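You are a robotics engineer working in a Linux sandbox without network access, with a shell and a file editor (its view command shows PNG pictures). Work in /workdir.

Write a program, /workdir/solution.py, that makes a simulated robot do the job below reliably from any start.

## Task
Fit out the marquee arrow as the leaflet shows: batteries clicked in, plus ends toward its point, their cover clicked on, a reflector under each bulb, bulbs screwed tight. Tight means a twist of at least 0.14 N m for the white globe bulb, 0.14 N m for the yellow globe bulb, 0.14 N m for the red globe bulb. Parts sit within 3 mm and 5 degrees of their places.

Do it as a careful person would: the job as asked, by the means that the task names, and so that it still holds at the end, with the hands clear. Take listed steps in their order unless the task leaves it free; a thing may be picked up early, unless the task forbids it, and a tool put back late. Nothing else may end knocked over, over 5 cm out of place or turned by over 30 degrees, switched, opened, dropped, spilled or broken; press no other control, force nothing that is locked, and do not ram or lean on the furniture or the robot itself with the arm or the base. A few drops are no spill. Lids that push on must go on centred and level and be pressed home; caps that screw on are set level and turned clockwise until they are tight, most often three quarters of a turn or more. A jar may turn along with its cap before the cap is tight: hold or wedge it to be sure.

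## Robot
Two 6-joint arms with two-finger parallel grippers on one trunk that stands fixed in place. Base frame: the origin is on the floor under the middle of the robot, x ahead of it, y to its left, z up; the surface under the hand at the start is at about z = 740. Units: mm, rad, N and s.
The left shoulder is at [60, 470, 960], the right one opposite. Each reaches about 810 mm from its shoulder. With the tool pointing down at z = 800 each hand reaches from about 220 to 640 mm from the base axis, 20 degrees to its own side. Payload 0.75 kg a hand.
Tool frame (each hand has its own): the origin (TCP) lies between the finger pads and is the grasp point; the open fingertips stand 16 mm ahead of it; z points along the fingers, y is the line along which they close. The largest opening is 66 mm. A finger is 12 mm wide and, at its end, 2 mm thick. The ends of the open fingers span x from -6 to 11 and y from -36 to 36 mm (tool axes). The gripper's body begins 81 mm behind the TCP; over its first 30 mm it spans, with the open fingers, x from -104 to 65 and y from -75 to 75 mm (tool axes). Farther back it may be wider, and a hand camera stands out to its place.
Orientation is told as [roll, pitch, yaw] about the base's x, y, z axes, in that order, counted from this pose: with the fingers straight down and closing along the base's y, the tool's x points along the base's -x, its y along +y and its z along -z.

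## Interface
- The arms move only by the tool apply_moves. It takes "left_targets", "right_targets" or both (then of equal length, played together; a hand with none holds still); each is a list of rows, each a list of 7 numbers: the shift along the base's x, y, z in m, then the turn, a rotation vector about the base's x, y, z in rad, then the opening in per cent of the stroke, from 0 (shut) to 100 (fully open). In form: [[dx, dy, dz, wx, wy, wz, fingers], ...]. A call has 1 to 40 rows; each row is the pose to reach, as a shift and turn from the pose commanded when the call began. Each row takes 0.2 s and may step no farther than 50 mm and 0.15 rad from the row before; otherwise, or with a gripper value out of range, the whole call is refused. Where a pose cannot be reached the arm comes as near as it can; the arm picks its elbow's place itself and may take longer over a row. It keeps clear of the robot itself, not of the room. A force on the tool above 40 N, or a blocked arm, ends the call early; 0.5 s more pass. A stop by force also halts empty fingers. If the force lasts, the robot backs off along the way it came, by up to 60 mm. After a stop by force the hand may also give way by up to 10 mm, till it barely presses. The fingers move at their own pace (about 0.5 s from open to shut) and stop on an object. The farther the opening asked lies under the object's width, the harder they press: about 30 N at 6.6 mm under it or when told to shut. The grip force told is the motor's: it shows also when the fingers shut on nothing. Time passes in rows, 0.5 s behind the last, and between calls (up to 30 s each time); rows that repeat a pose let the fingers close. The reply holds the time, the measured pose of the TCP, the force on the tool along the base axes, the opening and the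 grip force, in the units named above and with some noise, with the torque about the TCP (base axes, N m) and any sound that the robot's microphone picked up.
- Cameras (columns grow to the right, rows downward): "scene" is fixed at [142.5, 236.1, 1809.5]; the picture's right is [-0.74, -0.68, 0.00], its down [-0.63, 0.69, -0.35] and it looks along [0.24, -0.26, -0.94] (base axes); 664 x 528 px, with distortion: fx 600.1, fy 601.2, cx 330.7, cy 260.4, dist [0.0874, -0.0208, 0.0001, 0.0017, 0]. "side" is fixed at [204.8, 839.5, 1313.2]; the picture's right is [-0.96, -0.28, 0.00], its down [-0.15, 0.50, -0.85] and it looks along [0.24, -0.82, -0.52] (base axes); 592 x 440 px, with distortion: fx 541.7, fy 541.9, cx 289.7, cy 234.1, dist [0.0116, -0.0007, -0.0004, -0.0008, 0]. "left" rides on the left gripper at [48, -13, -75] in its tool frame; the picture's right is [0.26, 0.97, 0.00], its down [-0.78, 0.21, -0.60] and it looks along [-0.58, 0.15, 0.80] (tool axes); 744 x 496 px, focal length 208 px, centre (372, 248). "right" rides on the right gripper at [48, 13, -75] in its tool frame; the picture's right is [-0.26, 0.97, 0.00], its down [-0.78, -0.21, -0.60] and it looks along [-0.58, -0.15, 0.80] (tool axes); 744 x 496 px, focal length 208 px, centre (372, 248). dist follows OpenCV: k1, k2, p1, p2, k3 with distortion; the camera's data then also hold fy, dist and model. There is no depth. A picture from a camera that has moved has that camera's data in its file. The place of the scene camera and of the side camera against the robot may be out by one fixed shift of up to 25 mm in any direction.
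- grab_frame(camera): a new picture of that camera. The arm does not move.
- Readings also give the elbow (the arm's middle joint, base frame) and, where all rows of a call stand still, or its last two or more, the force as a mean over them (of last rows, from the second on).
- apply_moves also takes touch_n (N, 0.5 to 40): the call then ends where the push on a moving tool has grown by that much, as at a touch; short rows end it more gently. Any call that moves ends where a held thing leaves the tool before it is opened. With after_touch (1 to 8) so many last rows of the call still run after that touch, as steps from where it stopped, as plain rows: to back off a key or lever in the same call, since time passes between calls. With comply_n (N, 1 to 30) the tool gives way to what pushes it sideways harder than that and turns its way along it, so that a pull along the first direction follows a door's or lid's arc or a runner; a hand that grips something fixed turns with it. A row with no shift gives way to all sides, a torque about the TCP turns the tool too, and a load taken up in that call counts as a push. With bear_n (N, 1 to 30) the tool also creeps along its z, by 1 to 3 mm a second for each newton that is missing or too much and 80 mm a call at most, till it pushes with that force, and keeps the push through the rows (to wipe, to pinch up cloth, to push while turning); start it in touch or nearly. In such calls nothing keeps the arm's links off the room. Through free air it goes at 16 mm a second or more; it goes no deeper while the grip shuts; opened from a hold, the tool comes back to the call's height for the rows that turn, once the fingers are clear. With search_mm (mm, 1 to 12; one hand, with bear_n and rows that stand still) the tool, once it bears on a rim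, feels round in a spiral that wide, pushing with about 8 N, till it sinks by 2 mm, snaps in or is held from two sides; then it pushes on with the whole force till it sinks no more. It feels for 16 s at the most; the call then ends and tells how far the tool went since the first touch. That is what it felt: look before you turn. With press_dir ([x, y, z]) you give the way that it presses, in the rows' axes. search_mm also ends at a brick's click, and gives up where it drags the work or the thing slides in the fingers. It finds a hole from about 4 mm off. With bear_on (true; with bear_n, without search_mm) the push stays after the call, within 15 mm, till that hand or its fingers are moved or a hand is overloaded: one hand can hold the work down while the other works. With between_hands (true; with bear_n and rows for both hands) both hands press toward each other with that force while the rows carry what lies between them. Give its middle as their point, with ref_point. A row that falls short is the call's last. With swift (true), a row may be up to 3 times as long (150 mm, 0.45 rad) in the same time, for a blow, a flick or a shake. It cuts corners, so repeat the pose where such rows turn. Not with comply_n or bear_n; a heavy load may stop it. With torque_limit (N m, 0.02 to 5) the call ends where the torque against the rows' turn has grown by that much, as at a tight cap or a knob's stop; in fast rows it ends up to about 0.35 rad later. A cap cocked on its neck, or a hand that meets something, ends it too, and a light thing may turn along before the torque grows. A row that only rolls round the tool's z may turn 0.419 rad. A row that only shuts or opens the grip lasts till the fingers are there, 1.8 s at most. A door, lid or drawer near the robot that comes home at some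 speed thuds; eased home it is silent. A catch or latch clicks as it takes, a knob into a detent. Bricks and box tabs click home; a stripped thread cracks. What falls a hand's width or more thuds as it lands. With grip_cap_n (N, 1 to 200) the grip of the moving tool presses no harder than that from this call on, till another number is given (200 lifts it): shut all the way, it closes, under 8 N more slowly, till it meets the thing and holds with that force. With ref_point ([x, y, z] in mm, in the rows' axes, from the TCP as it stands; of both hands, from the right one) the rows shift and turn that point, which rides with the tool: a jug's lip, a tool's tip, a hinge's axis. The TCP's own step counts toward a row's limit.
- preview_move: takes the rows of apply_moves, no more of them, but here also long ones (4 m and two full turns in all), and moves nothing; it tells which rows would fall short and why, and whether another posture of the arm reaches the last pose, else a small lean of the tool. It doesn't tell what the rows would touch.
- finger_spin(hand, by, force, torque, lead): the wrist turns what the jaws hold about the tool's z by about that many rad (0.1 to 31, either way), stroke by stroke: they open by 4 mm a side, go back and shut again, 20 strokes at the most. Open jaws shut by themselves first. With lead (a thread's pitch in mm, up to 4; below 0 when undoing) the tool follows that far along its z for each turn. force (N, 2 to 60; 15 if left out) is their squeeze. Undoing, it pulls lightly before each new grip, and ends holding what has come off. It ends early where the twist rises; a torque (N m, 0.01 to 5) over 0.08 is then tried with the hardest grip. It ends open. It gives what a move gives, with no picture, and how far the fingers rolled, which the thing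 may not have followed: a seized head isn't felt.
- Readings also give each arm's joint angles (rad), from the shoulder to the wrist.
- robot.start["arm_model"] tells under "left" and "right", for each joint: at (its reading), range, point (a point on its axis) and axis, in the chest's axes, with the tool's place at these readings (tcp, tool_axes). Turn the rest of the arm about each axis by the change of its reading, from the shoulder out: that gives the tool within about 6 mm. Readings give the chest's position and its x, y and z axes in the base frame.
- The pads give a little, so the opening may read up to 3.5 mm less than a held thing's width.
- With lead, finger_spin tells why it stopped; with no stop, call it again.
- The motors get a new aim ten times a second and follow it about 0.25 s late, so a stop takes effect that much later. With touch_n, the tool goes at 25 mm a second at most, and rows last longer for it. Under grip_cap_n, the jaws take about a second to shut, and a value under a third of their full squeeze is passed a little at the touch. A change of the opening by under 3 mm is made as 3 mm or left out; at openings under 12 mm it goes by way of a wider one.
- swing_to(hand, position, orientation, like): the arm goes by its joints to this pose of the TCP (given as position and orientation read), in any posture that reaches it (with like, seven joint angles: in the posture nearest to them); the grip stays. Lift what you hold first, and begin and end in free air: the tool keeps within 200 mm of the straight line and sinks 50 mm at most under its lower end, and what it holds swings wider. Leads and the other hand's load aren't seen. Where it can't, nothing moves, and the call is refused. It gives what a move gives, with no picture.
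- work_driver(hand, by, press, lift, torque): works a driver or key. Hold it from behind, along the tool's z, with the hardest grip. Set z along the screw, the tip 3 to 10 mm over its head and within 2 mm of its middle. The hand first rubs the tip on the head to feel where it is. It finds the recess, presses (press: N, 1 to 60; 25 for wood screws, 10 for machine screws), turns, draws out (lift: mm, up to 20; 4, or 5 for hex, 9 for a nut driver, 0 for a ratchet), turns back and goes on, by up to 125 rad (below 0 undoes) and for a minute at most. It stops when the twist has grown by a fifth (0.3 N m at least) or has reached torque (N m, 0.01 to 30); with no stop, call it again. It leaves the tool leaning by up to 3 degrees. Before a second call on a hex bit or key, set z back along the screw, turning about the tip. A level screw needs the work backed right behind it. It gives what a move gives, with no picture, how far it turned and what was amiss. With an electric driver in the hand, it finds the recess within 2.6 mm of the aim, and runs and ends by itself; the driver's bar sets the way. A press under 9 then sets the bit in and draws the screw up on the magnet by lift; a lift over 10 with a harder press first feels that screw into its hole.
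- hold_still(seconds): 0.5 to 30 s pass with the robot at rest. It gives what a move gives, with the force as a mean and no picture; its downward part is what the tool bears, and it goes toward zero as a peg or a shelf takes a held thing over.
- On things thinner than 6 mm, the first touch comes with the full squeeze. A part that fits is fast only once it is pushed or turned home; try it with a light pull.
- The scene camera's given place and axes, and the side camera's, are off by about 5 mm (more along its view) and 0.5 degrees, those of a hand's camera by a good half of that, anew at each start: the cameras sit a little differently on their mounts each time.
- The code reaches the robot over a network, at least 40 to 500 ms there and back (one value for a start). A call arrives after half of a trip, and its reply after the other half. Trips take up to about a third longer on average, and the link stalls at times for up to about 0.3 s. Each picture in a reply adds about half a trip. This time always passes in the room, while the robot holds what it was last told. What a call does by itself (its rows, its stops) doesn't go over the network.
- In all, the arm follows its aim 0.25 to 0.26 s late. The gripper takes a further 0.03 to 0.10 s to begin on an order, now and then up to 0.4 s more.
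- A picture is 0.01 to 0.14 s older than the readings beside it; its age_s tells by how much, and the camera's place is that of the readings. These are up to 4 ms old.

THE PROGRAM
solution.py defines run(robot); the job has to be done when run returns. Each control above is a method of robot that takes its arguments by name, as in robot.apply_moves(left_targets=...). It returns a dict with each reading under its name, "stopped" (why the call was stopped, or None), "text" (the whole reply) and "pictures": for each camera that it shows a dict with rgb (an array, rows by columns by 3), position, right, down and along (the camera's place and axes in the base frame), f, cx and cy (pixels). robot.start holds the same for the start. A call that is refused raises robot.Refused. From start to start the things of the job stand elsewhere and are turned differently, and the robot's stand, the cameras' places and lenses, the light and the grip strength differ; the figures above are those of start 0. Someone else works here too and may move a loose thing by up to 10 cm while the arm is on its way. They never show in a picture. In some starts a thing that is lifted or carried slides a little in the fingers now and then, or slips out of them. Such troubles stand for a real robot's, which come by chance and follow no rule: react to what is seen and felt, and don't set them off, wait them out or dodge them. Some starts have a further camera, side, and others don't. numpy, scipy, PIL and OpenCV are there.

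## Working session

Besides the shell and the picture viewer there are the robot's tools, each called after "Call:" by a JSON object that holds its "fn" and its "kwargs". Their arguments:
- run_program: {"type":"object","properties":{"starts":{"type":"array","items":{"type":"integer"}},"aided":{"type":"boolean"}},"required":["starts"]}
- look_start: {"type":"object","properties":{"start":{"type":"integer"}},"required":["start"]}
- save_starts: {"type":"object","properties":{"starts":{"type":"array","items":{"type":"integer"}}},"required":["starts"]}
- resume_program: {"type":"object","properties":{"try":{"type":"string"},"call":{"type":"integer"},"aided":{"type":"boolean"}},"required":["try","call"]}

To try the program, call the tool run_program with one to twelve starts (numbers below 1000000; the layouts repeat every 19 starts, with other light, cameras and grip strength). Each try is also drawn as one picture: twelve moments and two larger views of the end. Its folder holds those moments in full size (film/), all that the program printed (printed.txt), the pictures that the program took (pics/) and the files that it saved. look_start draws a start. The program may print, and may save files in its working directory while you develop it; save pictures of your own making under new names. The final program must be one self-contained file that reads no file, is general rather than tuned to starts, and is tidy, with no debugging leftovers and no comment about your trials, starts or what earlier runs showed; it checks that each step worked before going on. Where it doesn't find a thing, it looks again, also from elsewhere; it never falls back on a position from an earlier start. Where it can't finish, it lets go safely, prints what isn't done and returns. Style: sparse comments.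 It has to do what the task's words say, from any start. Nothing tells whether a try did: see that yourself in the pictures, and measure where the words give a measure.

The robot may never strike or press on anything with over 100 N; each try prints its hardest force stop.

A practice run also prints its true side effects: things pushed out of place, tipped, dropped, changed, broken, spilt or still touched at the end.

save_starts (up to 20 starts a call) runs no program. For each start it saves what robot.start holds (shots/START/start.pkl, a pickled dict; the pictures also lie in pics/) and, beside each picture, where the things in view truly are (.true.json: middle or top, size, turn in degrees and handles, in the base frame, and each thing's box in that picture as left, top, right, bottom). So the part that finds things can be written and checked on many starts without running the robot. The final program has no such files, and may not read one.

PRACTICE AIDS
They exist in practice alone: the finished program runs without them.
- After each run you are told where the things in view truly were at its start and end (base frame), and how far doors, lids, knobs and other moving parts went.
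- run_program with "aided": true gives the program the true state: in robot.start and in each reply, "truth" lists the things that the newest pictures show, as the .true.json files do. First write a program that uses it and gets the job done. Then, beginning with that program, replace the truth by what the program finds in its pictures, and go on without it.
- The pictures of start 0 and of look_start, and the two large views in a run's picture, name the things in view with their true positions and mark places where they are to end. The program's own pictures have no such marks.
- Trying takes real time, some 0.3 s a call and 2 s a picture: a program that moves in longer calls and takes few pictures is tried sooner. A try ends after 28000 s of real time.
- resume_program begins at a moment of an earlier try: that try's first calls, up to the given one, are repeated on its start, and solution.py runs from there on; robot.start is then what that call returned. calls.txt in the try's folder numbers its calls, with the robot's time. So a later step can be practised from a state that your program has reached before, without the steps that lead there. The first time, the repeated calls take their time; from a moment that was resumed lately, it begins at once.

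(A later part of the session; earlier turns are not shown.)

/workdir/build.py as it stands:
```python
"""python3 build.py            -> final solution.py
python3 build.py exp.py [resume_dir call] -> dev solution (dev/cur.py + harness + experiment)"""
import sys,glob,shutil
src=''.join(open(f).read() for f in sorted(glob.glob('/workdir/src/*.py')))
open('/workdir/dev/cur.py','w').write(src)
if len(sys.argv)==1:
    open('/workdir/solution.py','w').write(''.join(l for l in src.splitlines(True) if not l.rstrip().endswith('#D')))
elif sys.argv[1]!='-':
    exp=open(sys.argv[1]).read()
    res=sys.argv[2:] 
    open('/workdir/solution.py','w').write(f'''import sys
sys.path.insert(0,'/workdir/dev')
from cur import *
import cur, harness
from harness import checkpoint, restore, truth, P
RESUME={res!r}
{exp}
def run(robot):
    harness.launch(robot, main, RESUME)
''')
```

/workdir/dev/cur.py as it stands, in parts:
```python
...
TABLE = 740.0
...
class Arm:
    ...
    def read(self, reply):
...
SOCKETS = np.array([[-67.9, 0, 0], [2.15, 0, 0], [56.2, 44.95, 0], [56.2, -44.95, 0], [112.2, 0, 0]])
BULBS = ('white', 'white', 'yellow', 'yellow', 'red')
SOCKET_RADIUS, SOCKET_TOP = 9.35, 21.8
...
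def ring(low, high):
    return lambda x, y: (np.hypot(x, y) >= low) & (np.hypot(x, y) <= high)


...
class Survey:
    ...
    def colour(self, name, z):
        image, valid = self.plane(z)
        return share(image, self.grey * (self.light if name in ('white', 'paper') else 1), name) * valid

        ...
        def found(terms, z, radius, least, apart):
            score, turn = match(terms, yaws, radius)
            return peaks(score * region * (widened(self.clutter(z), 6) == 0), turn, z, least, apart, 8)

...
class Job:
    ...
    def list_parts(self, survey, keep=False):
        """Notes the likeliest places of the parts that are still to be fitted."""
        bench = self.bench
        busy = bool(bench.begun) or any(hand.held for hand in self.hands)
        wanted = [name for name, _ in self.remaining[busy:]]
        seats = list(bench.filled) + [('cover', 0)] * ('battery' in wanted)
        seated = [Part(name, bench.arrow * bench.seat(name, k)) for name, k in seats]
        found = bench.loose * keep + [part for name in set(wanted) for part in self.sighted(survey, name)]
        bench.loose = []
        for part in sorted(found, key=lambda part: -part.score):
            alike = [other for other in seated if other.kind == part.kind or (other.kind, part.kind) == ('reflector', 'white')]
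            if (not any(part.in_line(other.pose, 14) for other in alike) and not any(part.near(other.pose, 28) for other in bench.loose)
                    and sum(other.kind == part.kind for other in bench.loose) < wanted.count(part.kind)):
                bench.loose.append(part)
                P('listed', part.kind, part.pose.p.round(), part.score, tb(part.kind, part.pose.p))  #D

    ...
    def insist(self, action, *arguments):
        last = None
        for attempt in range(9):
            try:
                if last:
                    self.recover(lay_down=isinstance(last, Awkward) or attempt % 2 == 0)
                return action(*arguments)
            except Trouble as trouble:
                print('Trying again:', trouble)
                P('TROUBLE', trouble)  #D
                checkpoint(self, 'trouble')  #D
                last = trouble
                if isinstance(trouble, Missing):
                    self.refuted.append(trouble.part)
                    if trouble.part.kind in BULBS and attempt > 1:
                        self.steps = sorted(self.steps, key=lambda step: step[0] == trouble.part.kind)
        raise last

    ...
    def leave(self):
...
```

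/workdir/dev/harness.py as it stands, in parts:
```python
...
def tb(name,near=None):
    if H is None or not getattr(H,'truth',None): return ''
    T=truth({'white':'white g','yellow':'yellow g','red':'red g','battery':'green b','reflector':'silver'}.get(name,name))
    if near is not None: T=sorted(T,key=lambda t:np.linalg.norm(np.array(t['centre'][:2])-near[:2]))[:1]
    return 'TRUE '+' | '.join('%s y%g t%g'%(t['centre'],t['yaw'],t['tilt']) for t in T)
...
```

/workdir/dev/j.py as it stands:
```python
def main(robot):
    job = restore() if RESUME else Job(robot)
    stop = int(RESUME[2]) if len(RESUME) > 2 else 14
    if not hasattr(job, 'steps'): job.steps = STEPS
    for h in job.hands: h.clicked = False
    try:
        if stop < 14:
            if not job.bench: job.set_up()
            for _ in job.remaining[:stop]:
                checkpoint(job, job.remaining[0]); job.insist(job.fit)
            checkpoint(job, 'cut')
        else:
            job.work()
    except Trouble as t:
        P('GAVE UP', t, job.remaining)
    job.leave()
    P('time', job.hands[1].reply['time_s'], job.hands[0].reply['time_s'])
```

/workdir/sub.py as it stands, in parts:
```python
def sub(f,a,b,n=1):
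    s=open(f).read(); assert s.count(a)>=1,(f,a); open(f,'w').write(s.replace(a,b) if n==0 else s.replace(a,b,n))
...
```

```bash
cd /workdir && cat src/c_cal.py src/d_parts.py
```

```text
# ------------------------------------------------------------- calibration

class Calibration:
    """Estimates an arm's joint zeros and its camera's mount from views of the arrow and the fingers."""

    SPREAD = np.r_[0.02, 0.015, 0.015, 0.04, 0.03, 0.06, 3, 3, 3, 0.004, 0.004, 1, 1, 1, 3, 3, 3, 0.004, 0.004, 0.004]
    SCATTER = vec(0.3, 0.3, 0.3, 0.0012, 0.0012, 0.0012)

    def __init__(self, arms, arrow):
        self.arms, self.guess = arms, vec(*arrow.p[:2], arrow.yaw)
        self.spread = np.r_[np.tile(self.SPREAD, len(arms)), 20, 20, 0.03]
        self.x = np.zeros(len(self.spread))
        self.cov = np.eye(len(self.x))
        self.sightings, self.fingers = [], []
        for arm in arms:
            arm.chain, arm.mount = arm.nominal, arm.nominal_mount

    def unpack(self, x, arm):
        k = len(self.SPREAD) * self.arms.index(arm)
        errors = (x * self.spread)[k:k + len(self.SPREAD)]
        return Chain(arm.nominal.model, arm.nominal.chest, errors[:14]), arm.nominal_mount.nudged(errors[14:])

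    def arrow(self, x):
        return flat(*(self.guess + (x * self.spread)[-3:]), ARROW_FOOT)

    def misfits(self, x):
        parts = {arm: self.unpack(x, arm) for arm in self.arms}
        rows = []
        for arm, q, seen, weight in self.sightings:
            chain, mount = parts[arm]
            rows.append(weight @ seen.minus((chain.pose(q) * mount).inv * self.arrow(x)))
        for arm, seen, weight in self.fingers:
            rows.append(weight @ seen.minus(parts[arm][1].inv))
        return np.concatenate([row / (1 + row @ row / 60) ** 0.25 for row in rows] + [x])

    def weight(self, fit, camera, scatter):
        """The fitted pose in the camera's frame, and the weight of an error in it."""
        turn = np.kron(np.eye(2), camera.R.T)
        cov = turn @ np.linalg.inv(fit.info + 1e-6 * np.eye(6)) @ turn.T
        seen = camera.inv * fit.pose
        lever = np.eye(6)
        lever[:3, 3:] = np.cross(np.eye(3), seen.p).T
        cov += lever @ np.diag(scatter ** 2) @ lever.T
        return seen, np.linalg.inv(np.linalg.cholesky(cov))

    def solve(self):
        result = least_squares(self.misfits, self.x, method='lm', xtol=1e-4, ftol=1e-4)
        self.x, self.cov = result.x, np.linalg.inv(result.jac.T @ result.jac)
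        for arm in self.arms:
            arm.chain, arm.mount = self.unpack(self.x, arm)

    def add_fingers(self, view):
        arm = view.arm
        fit = Fit([view.within(view.pose * arm.mount.inv)], finger_model(view.width), Pose([0, 0, 0]), [3, 3, 3, 0.005, 0.005, 0.005],
                  (22, 14, 8, 4, 2), masked=False)
        if fit.score > 0.63:
            self.fingers.append((arm, *self.weight(fit, arm.mount, self.SCATTER / 2)))
            self.solve()
        return fit.score > 0.63

    def add_arrow(self, view):
        def expected(x):
            chain, mount = self.unpack(x, view.arm)
            return view.pose * (chain.pose(view.q) * mount).inv * self.arrow(x)

        view.pose = view.arm.chain.pose(view.q) * view.arm.mount
        prior = expected(self.x)
        J = np.array([expected(self.x + 0.01 * e).minus(prior) for e in np.eye(len(self.x))]).T / 0.01
        cov = 2 * J @ self.cov @ J.T + np.diag((4 * self.SCATTER) ** 2)
        draws = np.random.default_rng(0).multivariate_normal(np.zeros(6), cov, 3000)
        starts = reddest(view, [prior.nudged(draw) for draw in draws])
        fits = [Fit([view], arrow_model(), prior, cov, (12, 8, 5, 3, 2), start) for start in starts]
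        fit = max(fits, key=lambda f: f.count)
        good = fit.score > 0.63 and fit.count > 80
        if good:
            self.sightings.append((view.arm, view.q, *self.weight(fit, view.pose, self.SCATTER)))
            self.solve()
        return good


# --------------------------------------------------------------- the parts
# Frames: battery, z to its plus end from its middle; bulb, z away from its base from the
# globe's middle; reflector and cover, z up from the foot, the cover's x along its handle.

GLOBE, BULB_LENGTH = 20.0, 38.0
GLOBE_BALL = np.array([[0, 0, 0, GLOBE]])
ROUND = np.linspace(0, 2 * math.pi, 36, endpoint=False)


def flanks(eye, radius, low, high, count, feature):
    """The two straight outlines of a cylinder along z, and the angles that face the eye."""
    facing, half = heading(eye), math.acos(min(1, radius / max(norm(eye[:2]), 1e-6)))
    radials = [rot_z(facing + side * half)[:, 0] for side in (1, -1)]
    lines = [segment(radius * r + low * UP, radius * r + high * UP, r, count, feature) for r in radials]
    return lines, facing + half * np.linspace(-0.75, 0.75, 7)


def battery_model(eye):
    green, facing = flanks(eye, 6.8, -22, 6, 10, 'green')
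    white, _ = flanks(eye, 6.9, 11, 21, 4, 'any')
    ends = [arc(z * UP, 6.9, facing, feature, 0, up)
            for z, feature, up in ((8.2, 'green', 1), (-25, 'green', -1), (23.5, 'any', 1))]
    return merged(green + white + ends)


def reflector_model(eye):
    hole = arc(3 * UP, 10, ROUND[::2], 'sheen', -1)
    at_rim = hole[0] + (eye - hole[0]) * 13 / max(eye[2] - 3, 1)
    seen = np.linalg.norm(at_rim[:, :2], axis=1) < 21.5
    return [arc(16 * UP, 24.1, ROUND, 'metal'), (*(column[seen] for column in hole[:3]), hole[3])]


def seated_reflector_model(eye):
    """Round its socket, a reflector mirrors it and looks dark within its rim."""
    return [arc(16 * UP, 24.1, ROUND, 'sheen'), arc(16 * UP, 22.4, ROUND, 'dark')]


def cover_model(eye):
    parts = []
    for s in (1, -1):
        z = 0 if s * eye[0] > 32.5 else 8.4
        parts += [segment([32.5 * s, -25, z], [32.5 * s, 25, z], [s, 0, 0], 14, 'dark'),
                  segment([-28, 28.3 * s, 8.4], [28, 28.3 * s, 8.4], [0, s, 0], 14, 'any')]
        if s * eye[0] > 23:
            parts.append(segment([15 * s, -4, 19.6], [15 * s, 4, 19.6], [s, 0, 0], 4, 'bright'))
        if s * eye[1] > 13:
            parts.append(segment([-13, 5.1 * s, 19.6], [13, 5.1 * s, 19.6], [0, s, 0], 8, 'bright'))
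    return merged(parts)


def globe_model(eye):
    d = norm(eye)
    radius = GLOBE * math.sqrt(max(0.01, 1 - (GLOBE / d) ** 2))
    places, tangents, outward, feature = arc(UP * GLOBE ** 2 / d, radius, ROUND, 'any')
    R = turn_onto(UP, eye).T
    return [(places @ R, tangents @ R, outward @ R, feature)]


def bulb_model(eye):
    (places, tangents, outward, _), = globe_model(eye)
    bare = -outward[:, 2] < 0.8 * norm(unit(eye)[:2]) + 1.5 * max(0, unit(eye)[2] - 0.75)
    neck, facing = flanks(eye, 8.9, -19.5, -24, 4, 'any')
    base, _ = flanks(eye, 5.8, -26.5, -34, 5, 'any')
    stem = merged(neck + base + [arc(-24.7 * UP, 8.9, facing, 'any', 0, -1)])[0]
    return merged([(places[bare], tangents[bare], outward[bare], 'any'), visible(stem, eye, GLOBE_BALL)])


def disc(radius, step=1.25):
    steps = np.arange(-int(radius / step), int(radius / step) + 1) * step
    return np.array([[x, y, 0] for x in steps for y in steps if math.hypot(x, y) <= radius])


def locate(views, model, guesses, shifts, spread):
    """The best fit of a model at one of some poses, moved by one of some shifts."""
    candidates = []
    for pose in guesses:
        scores = 0
        for view in views:
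            for places, tangents, outward, feature in model(pose.inv(view.pose.p)):
                scores += view.edginess(pose(places) + shifts[:, None], tangents @ pose.R.T, outward @ pose.R.T, feature).sum(1)
        candidates += [(scores[k], pose.shifted(shifts[k])) for k in np.argsort(-scores)[:2]]
    candidates.sort(key=lambda c: -c[0])
    fits = [Fit(views, model, pose, spread, (5, 3, 2, 2)) for _, pose in candidates[:4]]
    return max(fits, key=lambda fit: fit.count)


def clearer(fit, other):
    """The first fit, unless the other is clearly better."""
    return other if other.count > 1.15 * fit.count + 2 else fit


def all_directions(count):
    k = np.arange(count) + 0.5
    z = 1 - 2 * k / count
    return np.c_[np.sqrt(1 - z * z)[:, None] * np.c_[np.cos(2.39996 * k), np.sin(2.39996 * k)], z]


AXES = all_directions(4000)


def axis_scores(views, centre, axes=AXES):
    """How well each direction from a bulb's base to its globe explains the pictures; 0 if the base is hidden."""
    axes = axes[:, None]
    outline = np.array([(depth, side * radius) for side in (1, -1) for depth, radius in
                        ((20, 8.9), (22, 8.9), (24, 8.9), (27, 5.8), (29.5, 5.8), (32, 5.8), (34, 5.8))])
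    neck = np.array([(depth, side) for depth in (19, 21.5, 24) for side in (-6, -2, 2, 6)])
    base = np.array([(depth, side) for depth in (28, 31, 34, 37) for side in (-3, 0, 3)])
    scores = np.zeros(len(axes))
    for view in views:
        eye = view.pose.p - centre
        ring = centre + 0.7 * globe_model(eye)[0][0]
        if not view.sees(ring).any():
            continue
        own = np.median(sample(view.rgb, view.project(ring[view.sees(ring)])), 0) + 8
        sideways = unit(np.cross(axes, eye))

        def at(spots):
            points = sideways * spots[:, 1:] - axes * spots[:, :1]
            beside = np.linalg.norm(np.cross(unit(points - eye), eye), axis=-1) > GLOBE + 0.7
            seen = view.sees(centre + points) & in_sight(points, eye, GLOBE_BALL)
            return centre + points, seen & beside, seen & ~beside

        def alike(points):
            colours = sample(view.rgb, view.project(points)) + 8
            hue = np.linalg.norm(unit(colours) - unit(own), axis=-1)
            shade = np.minimum(np.log(colours.sum(-1) / own.sum()), 0)
            return np.exp(-(hue / 0.12) ** 2 - (shade / 0.4) ** 2)

        points, beside, before = at(outline)
        scores += ((view.edginess(points, axes, sideways, 'any') - 0.3) * (beside | before)).sum(1)
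        points, beside, _ = at(neck)
        scores += ((alike(points) - 0.5) * beside).sum(1)
        points, beside, before = at(base)
        ribs = np.abs(view.edginess(points, sideways, axes, 'bright'))
        scores += ((0.5 - alike(points)) * before + (ribs - 0.25) * (beside | before)).sum(1)
    return scores
```

```bash
cd /workdir && cat src/e_survey.py; sed -n 150,270p src/f_bench.py
```

```text
# -------------------------------------------------------------- the survey

PIXEL, BLUR = 2.0, 2.4
DBG = []  #D
GRID = np.stack(np.meshgrid(np.arange(60, 900, PIXEL), np.arange(-760, 760, PIXEL), indexing='ij'), -1)


def lifted(xy, z):
    xy = np.asarray(xy, float)
    return np.concatenate([xy, np.full(xy.shape[:-1] + (1,), z)], -1)


def from_above(view, z):
    """The picture laid on a level plane, and where it is valid."""
    uv = view.project(lifted(GRID, z))
    ahead = (lifted(GRID, z) - view.pose.p) @ view.pose.R[:, 2] > 1
    return sample(view.rgb, uv), (sample(view.hidden, uv) == 0) & ahead


def stencil(layers, yaw, radius):
    """A filter that takes a weighted mean over each of some regions: (weight, test of x and y)."""
    steps = np.arange(-int(radius / PIXEL), int(radius / PIXEL) + 1) * PIXEL
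    x, y = np.meshgrid(steps, steps, indexing='ij')
    x, y = x * math.cos(yaw) + y * math.sin(yaw), y * math.cos(yaw) - x * math.sin(yaw)
    return np.float32(sum(weight * test(x, y) / test(x, y).sum() for weight, test in layers))


def match(terms, yaws, radius):
    """The best score over yaws, at each place, of (map, layers) terms; and that yaw."""
    best, turn = np.full(GRID.shape[:2], -9, np.float32), np.zeros(GRID.shape[:2])
    for yaw in yaws:
        score = sum(cv2.filter2D(np.float32(image), -1, stencil(layers, yaw, radius), borderType=cv2.BORDER_CONSTANT)
                    for image, layers in terms)
        turn[score > best] = yaw
        best = np.maximum(best, score)
    return best, turn


def peaks(score, turn, z, least, apart, most):
    score, found = score.copy(), []
    while len(found) < most and score.max() > least:
        k = np.unravel_index(np.argmax(score), score.shape)
        found.append((float(score[k]), flat(*GRID[k], turn[k], z)))
        score[np.linalg.norm(GRID - GRID[k], axis=-1) < apart] = -9
    return found


def depth_inside(polygon, xy):
    """Distance from a polygon's edge, below zero outside."""
    xy = np.asarray(xy, float)[..., :2]
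    nearest, inside = np.full(xy.shape[:-1], np.inf), np.zeros(xy.shape[:-1], bool)
    for a, b in zip(polygon[:, :2], np.roll(polygon[:, :2], -1, 0)):
        d, e = xy - a, b - a
        t = np.clip(d @ e / (e @ e), 0, 1)
        nearest = np.minimum(nearest, np.hypot(d[..., 0] - t * e[0], d[..., 1] - t * e[1]))
        crosses = (a[1] > xy[..., 1]) != (b[1] > xy[..., 1])
        inside ^= crosses & ((d[..., 0] * e[1] - d[..., 1] * e[0]) * e[1] < 0)
    return np.where(inside, nearest, -nearest)


def find_arrow(view, fitted=(), spread=(8, 8, 15, 0.01, 0.01, 0.05)):
    """The arrow's fit in this view, or None."""
    image, valid = from_above(view, ARROW_FOOT + 12)
    red = cv2.GaussianBlur(strength(image, 'red') / (image.mean(-1) + 20), (0, 0), 0.7)
    ridges = np.clip(8 * cv2.morphologyEx(np.maximum(red, np.median(red)), cv2.MORPH_TOPHAT, np.ones((9, 9))), 0, 1) * valid
    steps = np.arange(-210, 211, 1.0)
    depth = np.float32(depth_inside(OUTLINE, np.stack(np.meshgrid(steps, steps, indexing='ij'), -1)))

    def band(low, high):
        return lambda x, y: np.abs(sample(depth, np.stack([y, x], -1) + 210) - (low + high) / 2) < (high - low) / 2

    terms = [(cv2.GaussianBlur(ridges, (0, 0), 1.5), [(1, band(-2, 5)), (-1, band(14, 30))])]
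    found = peaks(*match(terms, np.radians(np.arange(0, 360, 3)), 205), ARROW_FOOT, 0.02, 40, 4)
    model = arrow_model(fitted, BLUR * (view.pose.p[2] - TABLE) / view.focal[0])
    fits = [Fit([view], model, pose, spread, (6, 4, 3, 2)) for _, pose in found]
    DBG[:] = [(round(s, 2), round(f.score, 2)) for (s, _), f in zip(found, fits)]  #D
    return max((fit for fit in fits if fit.score > 0.45), key=lambda fit: fit.count, default=None)


# Colours against the table's grey: ranges of log(red / green), log(blue / green), log(brightness).
COLOURS = {'table': ((-0.05, 0.05), (-0.06, 0.06), (-0.45, 0.15)),
           'red': ((0.7, 9), (-0.8, 0.4), (-1.5, 0.6)),
           'yellow': ((0.02, 0.38), (-9, -0.7), (-1.0, 0.7)),
           'white': ((-0.09, 0.06), (-0.06, 0.14), (0.2, 9)),
           'silver': ((-0.1, 0.03), (0.015, 0.16), (-0.15, 9)),
           'paper': ((-0.09, 0.09), (-0.08, 0.14), (0.3, 9)),
           'cloth': ((0.36, 0.9), (-9, -0.45), (-1.6, 0.4)),
           'green': ((-9, -0.2), (-0.7, 0), (-1.5, 0.5)),
           'dark': ((-0.25, 0.12), (-0.04, 0.3), (-9, -0.45)),
           'wood': ((0.035, 0.35), (-0.5, -0.09), (-1.0, 0.6)),
           'rack': ((0.13, 0.35), (-0.5, -0.12), (-1.0, -0.15))}
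TRAYS = {'left': (160, 115), 'right': (140, 115)}
TRAY_FLOOR, TRAY_RIM, RACK_TOP = TABLE + 4, TABLE + 13, TABLE + 19


def share(rgb, grey, colour):
    """How well each pixel has a colour, from 0 to 1."""
    rgb = (rgb + 2) / (grey + 2)
    values = np.log(rgb[..., 0] / rgb[..., 1]), np.log(rgb[..., 2] / rgb[..., 1]), np.log(rgb.mean(-1))
    result = 1.0
    for value, (low, high), soft in zip(values, COLOURS[colour], (0.04, 0.05, 0.16)):
        result = result * np.clip(np.minimum(value - low, high - value) / soft + 0.5, 0, 1)
    return result


def box(half_x, half_y, x0=0.0):
    return lambda x, y: (np.abs(x - x0) <= half_x) & (np.abs(y) <= half_y)


def frame(half_x, half_y, low, high, x0=0.0):
    return lambda x, y: box(half_x + high, half_y + high, x0)(x, y) & ~box(half_x + low, half_y + low, x0)(x, y)


def ring(low, high):
    return lambda x, y: (np.hypot(x, y) >= low) & (np.hypot(x, y) <= high)


def rectangle(half_x, half_y, x0=0.0):
    return np.array([[x0 + sx * half_x, sy * half_y, 0] for sx, sy in ((-1, -1), (1, -1), (1, 1), (-1, 1))], float)


def tray_model(half):
    def edges(eye):
        corners, parts = rectangle(*half), []
        for a, b in zip(corners, np.roll(corners, -1, 0)):
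            out = np.cross(unit(b - a), UP)
            z = UP * (0 if (eye - a) @ out > 0 else TRAY_RIM - TABLE)
            parts.append(segment(a + z, b + z, out, 30, 'wood'))
        return merged(parts)
    return edges


class Survey:
    """Finds things in a picture from above, by colour and shape."""

    def __init__(self, view, bare):
        """bare: points of the table on which nothing lies."""
        bare = bare[view.sees(bare)] if view.sees(bare).any() else bare
        self.view, self.grey, self.planes = view, np.median(sample(view.rgb, view.project(bare)), 0), {}

    def plane(self, z):
        if z not in self.planes:
            self.planes[z] = from_above(self.view, z)
        return self.planes[z]

    def colour(self, name, z):
        image, valid = self.plane(z)
        return share(image, self.grey * (self.light if name in ('white', 'paper') else 1), name) * valid

    @cached_property
    def light(self):
        """How bright the table is at each place, against its grey."""
        brightness = self.plane(TABLE)[0].mean(-1) / self.grey.mean()
        bare = self.colour('table', TABLE) * brightness ** 4
        lit, weight = (cv2.GaussianBlur(np.float32(image), (0, 0), 50 / PIXEL) + 0.02 for image in (bare * brightness, bare))
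        return (lit / weight)[..., None]

    def trays(self):
        """The poses of both trays by name, or none of them."""
        found = []
        for name, half in TRAYS.items():
            terms = [(self.colour('wood', TRAY_FLOOR + 2), [(1, frame(*half, -30, -2)), (-1, frame(*half, 4, 24))]),
                     (self.colour('rack', RACK_TOP), [(0.7 if name == 'right' else -0.7, box(66, 96, 45))])]
            found.append(peaks(*match(terms, np.radians(np.arange(0, 360, 4)), 230), TABLE, 0.35, 200, 2))
        pairs = [(a + b, (left, right)) for (a, left), (b, right) in itertools.product(*found) if norm(left.p - right.p) > 220]
        return {name: Fit([self.view], tray_model(TRAYS[name]), pose, [5, 5, 0.1, 1e-3, 1e-3, 0.04], (5, 3, 2)).pose
                for name, pose in zip(TRAYS, max(pairs, key=lambda pair: pair[0], default=(0, ()))[1])}

    def clutter(self, z=TABLE):
        """Where the leaflet's board or a cloth stands or hides a level plane."""
        image = np.uint8(self.colour('paper', z) + self.colour('cloth', z) > 0.5)
        outlines, _ = cv2.findContours(cv2.morphologyEx(image, cv2.MORPH_OPEN, np.ones((3, 3), np.uint8)),
                                       cv2.RETR_EXTERNAL, cv2.CHAIN_APPROX_SIMPLE)
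        image[:] = 0
        for outline in outlines:
            if cv2.contourArea(outline) * PIXEL ** 2 > 70 ** 2:
                cv2.fillConvexPoly(image, cv2.convexHull(outline), 1)
        return image

    def things(self, kind, region):
        """Scores and rough poses of loose parts of a kind within a region of the map."""
        def found(terms, z, radius, least, apart):
            score, turn = match(terms, yaws, radius)
            return peaks(score * region * (widened(self.clutter(z), 6) == 0), turn, z, least, apart, 8)

        yaws, z = [0.0], TABLE + 12
        white = self.colour('white', z)
        if kind == 'battery':
            yaws = np.radians(np.arange(0, 360, 10))
            green = self.colour('green', z)
            terms = [(green, [(0.8, box(14, 4, -8)), (-1, frame(17, 7, 3, 9, -8))]),
                     (white, [(0.3, box(5, 4, 16)), (-0.6, frame(25, 7, 4, 14))])]
        elif kind == 'cover':
            yaws = np.radians(np.arange(0, 180, 6))
            terms = [(self.colour('dark', z), [(1, box(30, 26)), (-1.2, frame(32, 28, 5, 14))]),
                     (white, [(-0.6, frame(32, 28, 5, 14))])]
        elif kind == 'reflector':
            silver = np.maximum(white, self.colour('silver', z))
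            terms = [(silver, [(1, ring(13, 22)), (-0.4, ring(0, 6)), (-0.8, ring(29, 36))])]
        else:
            layers = [(0.6, ring(0, 7)), (0.4, ring(8, 16)), (-1, ring(24, 32))]
            return [peak for z in (TABLE + 21, TABLE + 43) for peak in found([(self.colour(kind, z), layers)], z, 34, 0.33, 30)]
        return found(terms, z, 64, 0.3, 25)
    def at_home(self, states, shift, turn):
        change = states - state_of(self.home)
        return (np.linalg.norm(change[..., :2], axis=-1) < shift) & (np.abs(wrap(change[..., 2])) < turn)

    def heights(self, without=None, arrow=True, walls=True):
        heights, outline = self.ground.copy(), self.arrow(lifted(OUTLINE, 0))
        parts = [part for part in self.loose if arrow or depth_inside(outline, part.pose.p) < -12]
        if arrow:
            stamp(heights, outline, ARROW_FOOT + FLOOR)
            stamp(heights, outline, ARROW_FOOT + WALL_TOP * walls, filled=False)
            for half, middle, top in ((29, 0, 8), (8, -21, 22), (8, 21, 22)):
                stamp(heights, self.arrow(rectangle(half, 28.5, HOLDER[0] + middle)), ARROW_FOOT + top)
            for socket in SOCKETS:
                stamp(heights, self.arrow(arc(socket, SOCKET_RADIUS, ROUND, None)[0]), ARROW_FOOT + SOCKET_TOP)
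            parts += [Part(kind, self.arrow * self.seat(kind, k)) for kind, k in self.fitted]
        for part in parts:
            if part is not without:
                for ball in part.balls:
                    stamp_ball(heights, ball[:3], ball[3])
        return heights


# -------------------------------------------------------- moving the arrow

RIM = np.vstack([segment(a, b, out, int(norm(b - a) / 12) + 2, None)[0] for a, b, _, out in walls()])
WEIGHT_CENTRE, SAFE_OVERHANG, MOST_OVERHANG = vec(-10, 0, 0), 70, 125


def state_of(arrow):
    return vec(*arrow.p[:2], arrow.yaw)


def placed(states, points):
    """Where points of the arrow lie in each state."""
    x, y, yaw = np.moveaxis(np.asarray(states)[..., None], -2, 0)
    c, s, (u, v) = np.cos(yaw), np.sin(yaw), np.atleast_2d(points).T[:2]
    return lifted(np.stack([x + c * u - s * v, y + s * u + c * v], -1), TABLE)


def drag_load(before, after):
    """Force and moment about its origin that slide the arrow, per unit of friction, in its own frame."""
    feet = lifted(OUTLINE, 0)
    ways = unit((before.inv * after)(feet) - feet)
    return ways.mean(0), np.cross(feet, ways).mean(0)[2]


class Routes:
    """The ways along which the arrow can slide over the table from where it is. A state is x, y, yaw."""

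    STEP = vec(10, 10, math.radians(7.5))
    LEVER = vec(1, 1, 160)

    def __init__(self, bench):
        self.bench, self.start = bench, state_of(bench.arrow)
        taken = bench.heights(arrow=False) > TABLE + 1
        blocked = taken | (GRID[..., 0] < PLATE_FRONT - 10)
        blocked |= bench.inside < np.where(GRID[..., 0] > bench.known[:, 0].mean(), -60, -MOST_OVERHANG)
        # A touch can set a loose part rolling, so its distance counts half.
        self.gaps = np.minimum(distances(blocked) - 1, distances(taken & (bench.ground == TABLE)) / 2 + 2.5)
        self.least = min(6.0, float(self.gap(self.start)) - 2)
        counts = vec(30, 24, 24).astype(int)
        axes = [np.arange(-n, n + (k < 2)) for k, n in enumerate(counts)]
        self.states = self.start + np.stack(np.meshgrid(*axes, indexing='ij'), -1) * self.STEP
        gap = np.stack([self.gap(states) for states in self.states])
        beyond = np.stack([bench.overhang(states).max(-1) for states in self.states]) - SAFE_OVERHANG
        toll = np.where(gap >= self.least, 1 + (np.maximum(0, 25 - gap) / 9) ** 2 + np.maximum(0, beyond) / 12, np.inf)
        toll[[0, -1]] = toll[:, [0, -1]] = np.inf
        index, links = np.arange(toll.size).reshape(toll.shape), []
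        for step in np.array(list(np.ndindex(3, 3, 3))[14:]) - 1:
            cost = norm(step * self.STEP * self.LEVER) * (toll + np.roll(toll, step, (0, 1, 2))) / 2
            links.append([a[np.isfinite(cost)] for a in (cost, index, np.roll(index, step, (0, 1, 2)))])
        cost, a, b = (np.concatenate(column) for column in zip(*links))
        self.links = np.r_[cost, cost], np.r_[a, b], np.r_[b, a]
        self.states, self.toll = self.states.reshape(-1, 3), toll.ravel()
        self.costs, self.before = self.spread(np.where(index == index[tuple(counts)], 0, np.inf).ravel())

    def spread(self, prices):
        """For each state the least sum of a way's cost and the price at its end; and the next state on it."""
        count, ends, (cost, a, b) = len(prices), np.flatnonzero(np.isfinite(prices)), self.links
        graph = csr_matrix((np.r_[cost, prices[ends] + 1], (np.r_[a, np.full(len(ends), count)], np.r_[b, ends])),
                           shape=(count + 1,) * 2)
        return [column[:count] for column in csgraph.dijkstra(graph, indices=count, return_predecessors=True)]

    def gap(self, states):
        """The arrow's distance from other things; below zero where it might tip off the table."""
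        held = sample(self.bench.inside, cells(placed(states, WEIGHT_CENTRE)))[..., 0] > 25
        return np.where(held, sample(self.gaps, cells(placed(states, RIM))).min(-1), -99)

    def toward(self, goals):
        """Ways to the first of some sets of states, with an eye on the later ones; the best way first."""
        prices = np.zeros(len(self.states))
        for goal in goals[:0:-1]:
            if np.isfinite(self.costs[goal]).any():
                prices = np.where(goal, prices + 3 * self.toll, np.inf)
                prices = np.minimum(prices, self.spread(prices)[0] + 250)
        total = np.where(goals[0], self.costs + prices + 10 * self.toll, np.inf)
        while np.isfinite(total.min()):
            end = int(np.argmin(total))
            total[np.linalg.norm((self.states - self.states[end]) * self.LEVER, axis=1) < 25] = np.inf
            corners = self.corners(end)
            P('route', np.array(corners).round(2).tolist())  #D
            legs = [np.linspace(a, b, int(norm((b - a) * self.LEVER) / 9) + 2)[1:] for a, b in zip(corners, corners[1:])]
            yield [self.bench.arrow] + [flat(*state, ARROW_FOOT) for leg in legs for state in leg]

    def corners(self, end):
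        way = [end]
        while self.before[way[-1]] < len(self.states):
            way.append(self.before[way[-1]])
        way = self.states[way[::-1]]
        way[:, 2] = np.unwrap(way[:, 2])
        gaps, corners, k = self.gap(way), [way[0]], 0
        while k < len(way) - 1:
            k = next(n for n in range(len(way) - 1, k, -1) if n == k + 1 or self.direct(way[k:n + 1], gaps[k:n + 1]))
            corners.append(way[k])
        return corners

    def direct(self, way, gaps):
        wanted = np.minimum(np.interp(np.linspace(0, 1, 40), np.linspace(0, 1, len(gaps)), gaps) - 3, 16)
        return bool((self.gap(np.linspace(way[0], way[-1], 40)) >= np.maximum(wanted, self.least - 1)).all())
```

```bash
cd /workdir && cat > tmp/e18.py <<'EOF'
from sub import *
sub(B, "BULBS = ('white', 'white', 'yellow', 'yellow', 'red')", "BULBS = ('white bulb', 'white bulb', 'yellow bulb', 'yellow bulb', 'red bulb')")
sub(E, """            layers = [(0.6, ring(0, 7)), (0.4, ring(8, 16)), (-1, ring(24, 32))]
            return [peak for z in (TABLE + 21, TABLE + 43) for peak in found([(self.colour(kind, z), layers)], z, 34, 0.33, 30)]""",
"""            colour, layers = kind.split()[0], [(0.6, ring(0, 7)), (0.4, ring(8, 16)), (-1, ring(24, 32))]
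            return [peak for z in (TABLE + 21, TABLE + 43) for peak in found([(self.colour(colour, z), layers)], z, 34, 0.33, 30)]""")
sub(H, "('reflector', 'white')]", "('reflector', 'white bulb')]")
sub(H, """    except Trouble as trouble:
        print(f'Not finished ({trouble}). Not done:', ', '.join(f'{name} {k + 1}' for name, k in job.remaining) or 'the arrow is not back in its place')
    job.leave()""", """    except (Trouble, np.linalg.LinAlgError) as trouble:
        undone = ', '.join(f'{name} in seat {k + 1}' for name, k in job.remaining)
        print(f'Not finished, as {trouble}. Not done:', undone or 'sliding the arrow back to its place')
    finally:
        job.leave()""")
EOF
python3 -c "import sys; sys.path.insert(0,'/workdir'); exec(open('tmp/e18.py').read())"; sed -i "s/{'white':'white g','yellow':'yellow g','red':'red g',/{'white bulb':'white g','yellow bulb':'yellow g','red bulb':'red g','white':'white g','yellow':'yellow g','red':'red g',/" dev/harness.py; cat sub.py; python3 build.py dev/j.py
```

```text
def sub(f,a,b,n=1):
    s=open(f).read(); assert s.count(a)>=1,(f,a); open(f,'w').write(s.replace(a,b) if n==0 else s.replace(a,b,n))
A,B,C,D,E,F,G,H=['src/'+x for x in('a_core.py','b_see.py','c_cal.py','d_parts.py','e_survey.py','f_bench.py','g_hand.py','h_job.py')]
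```

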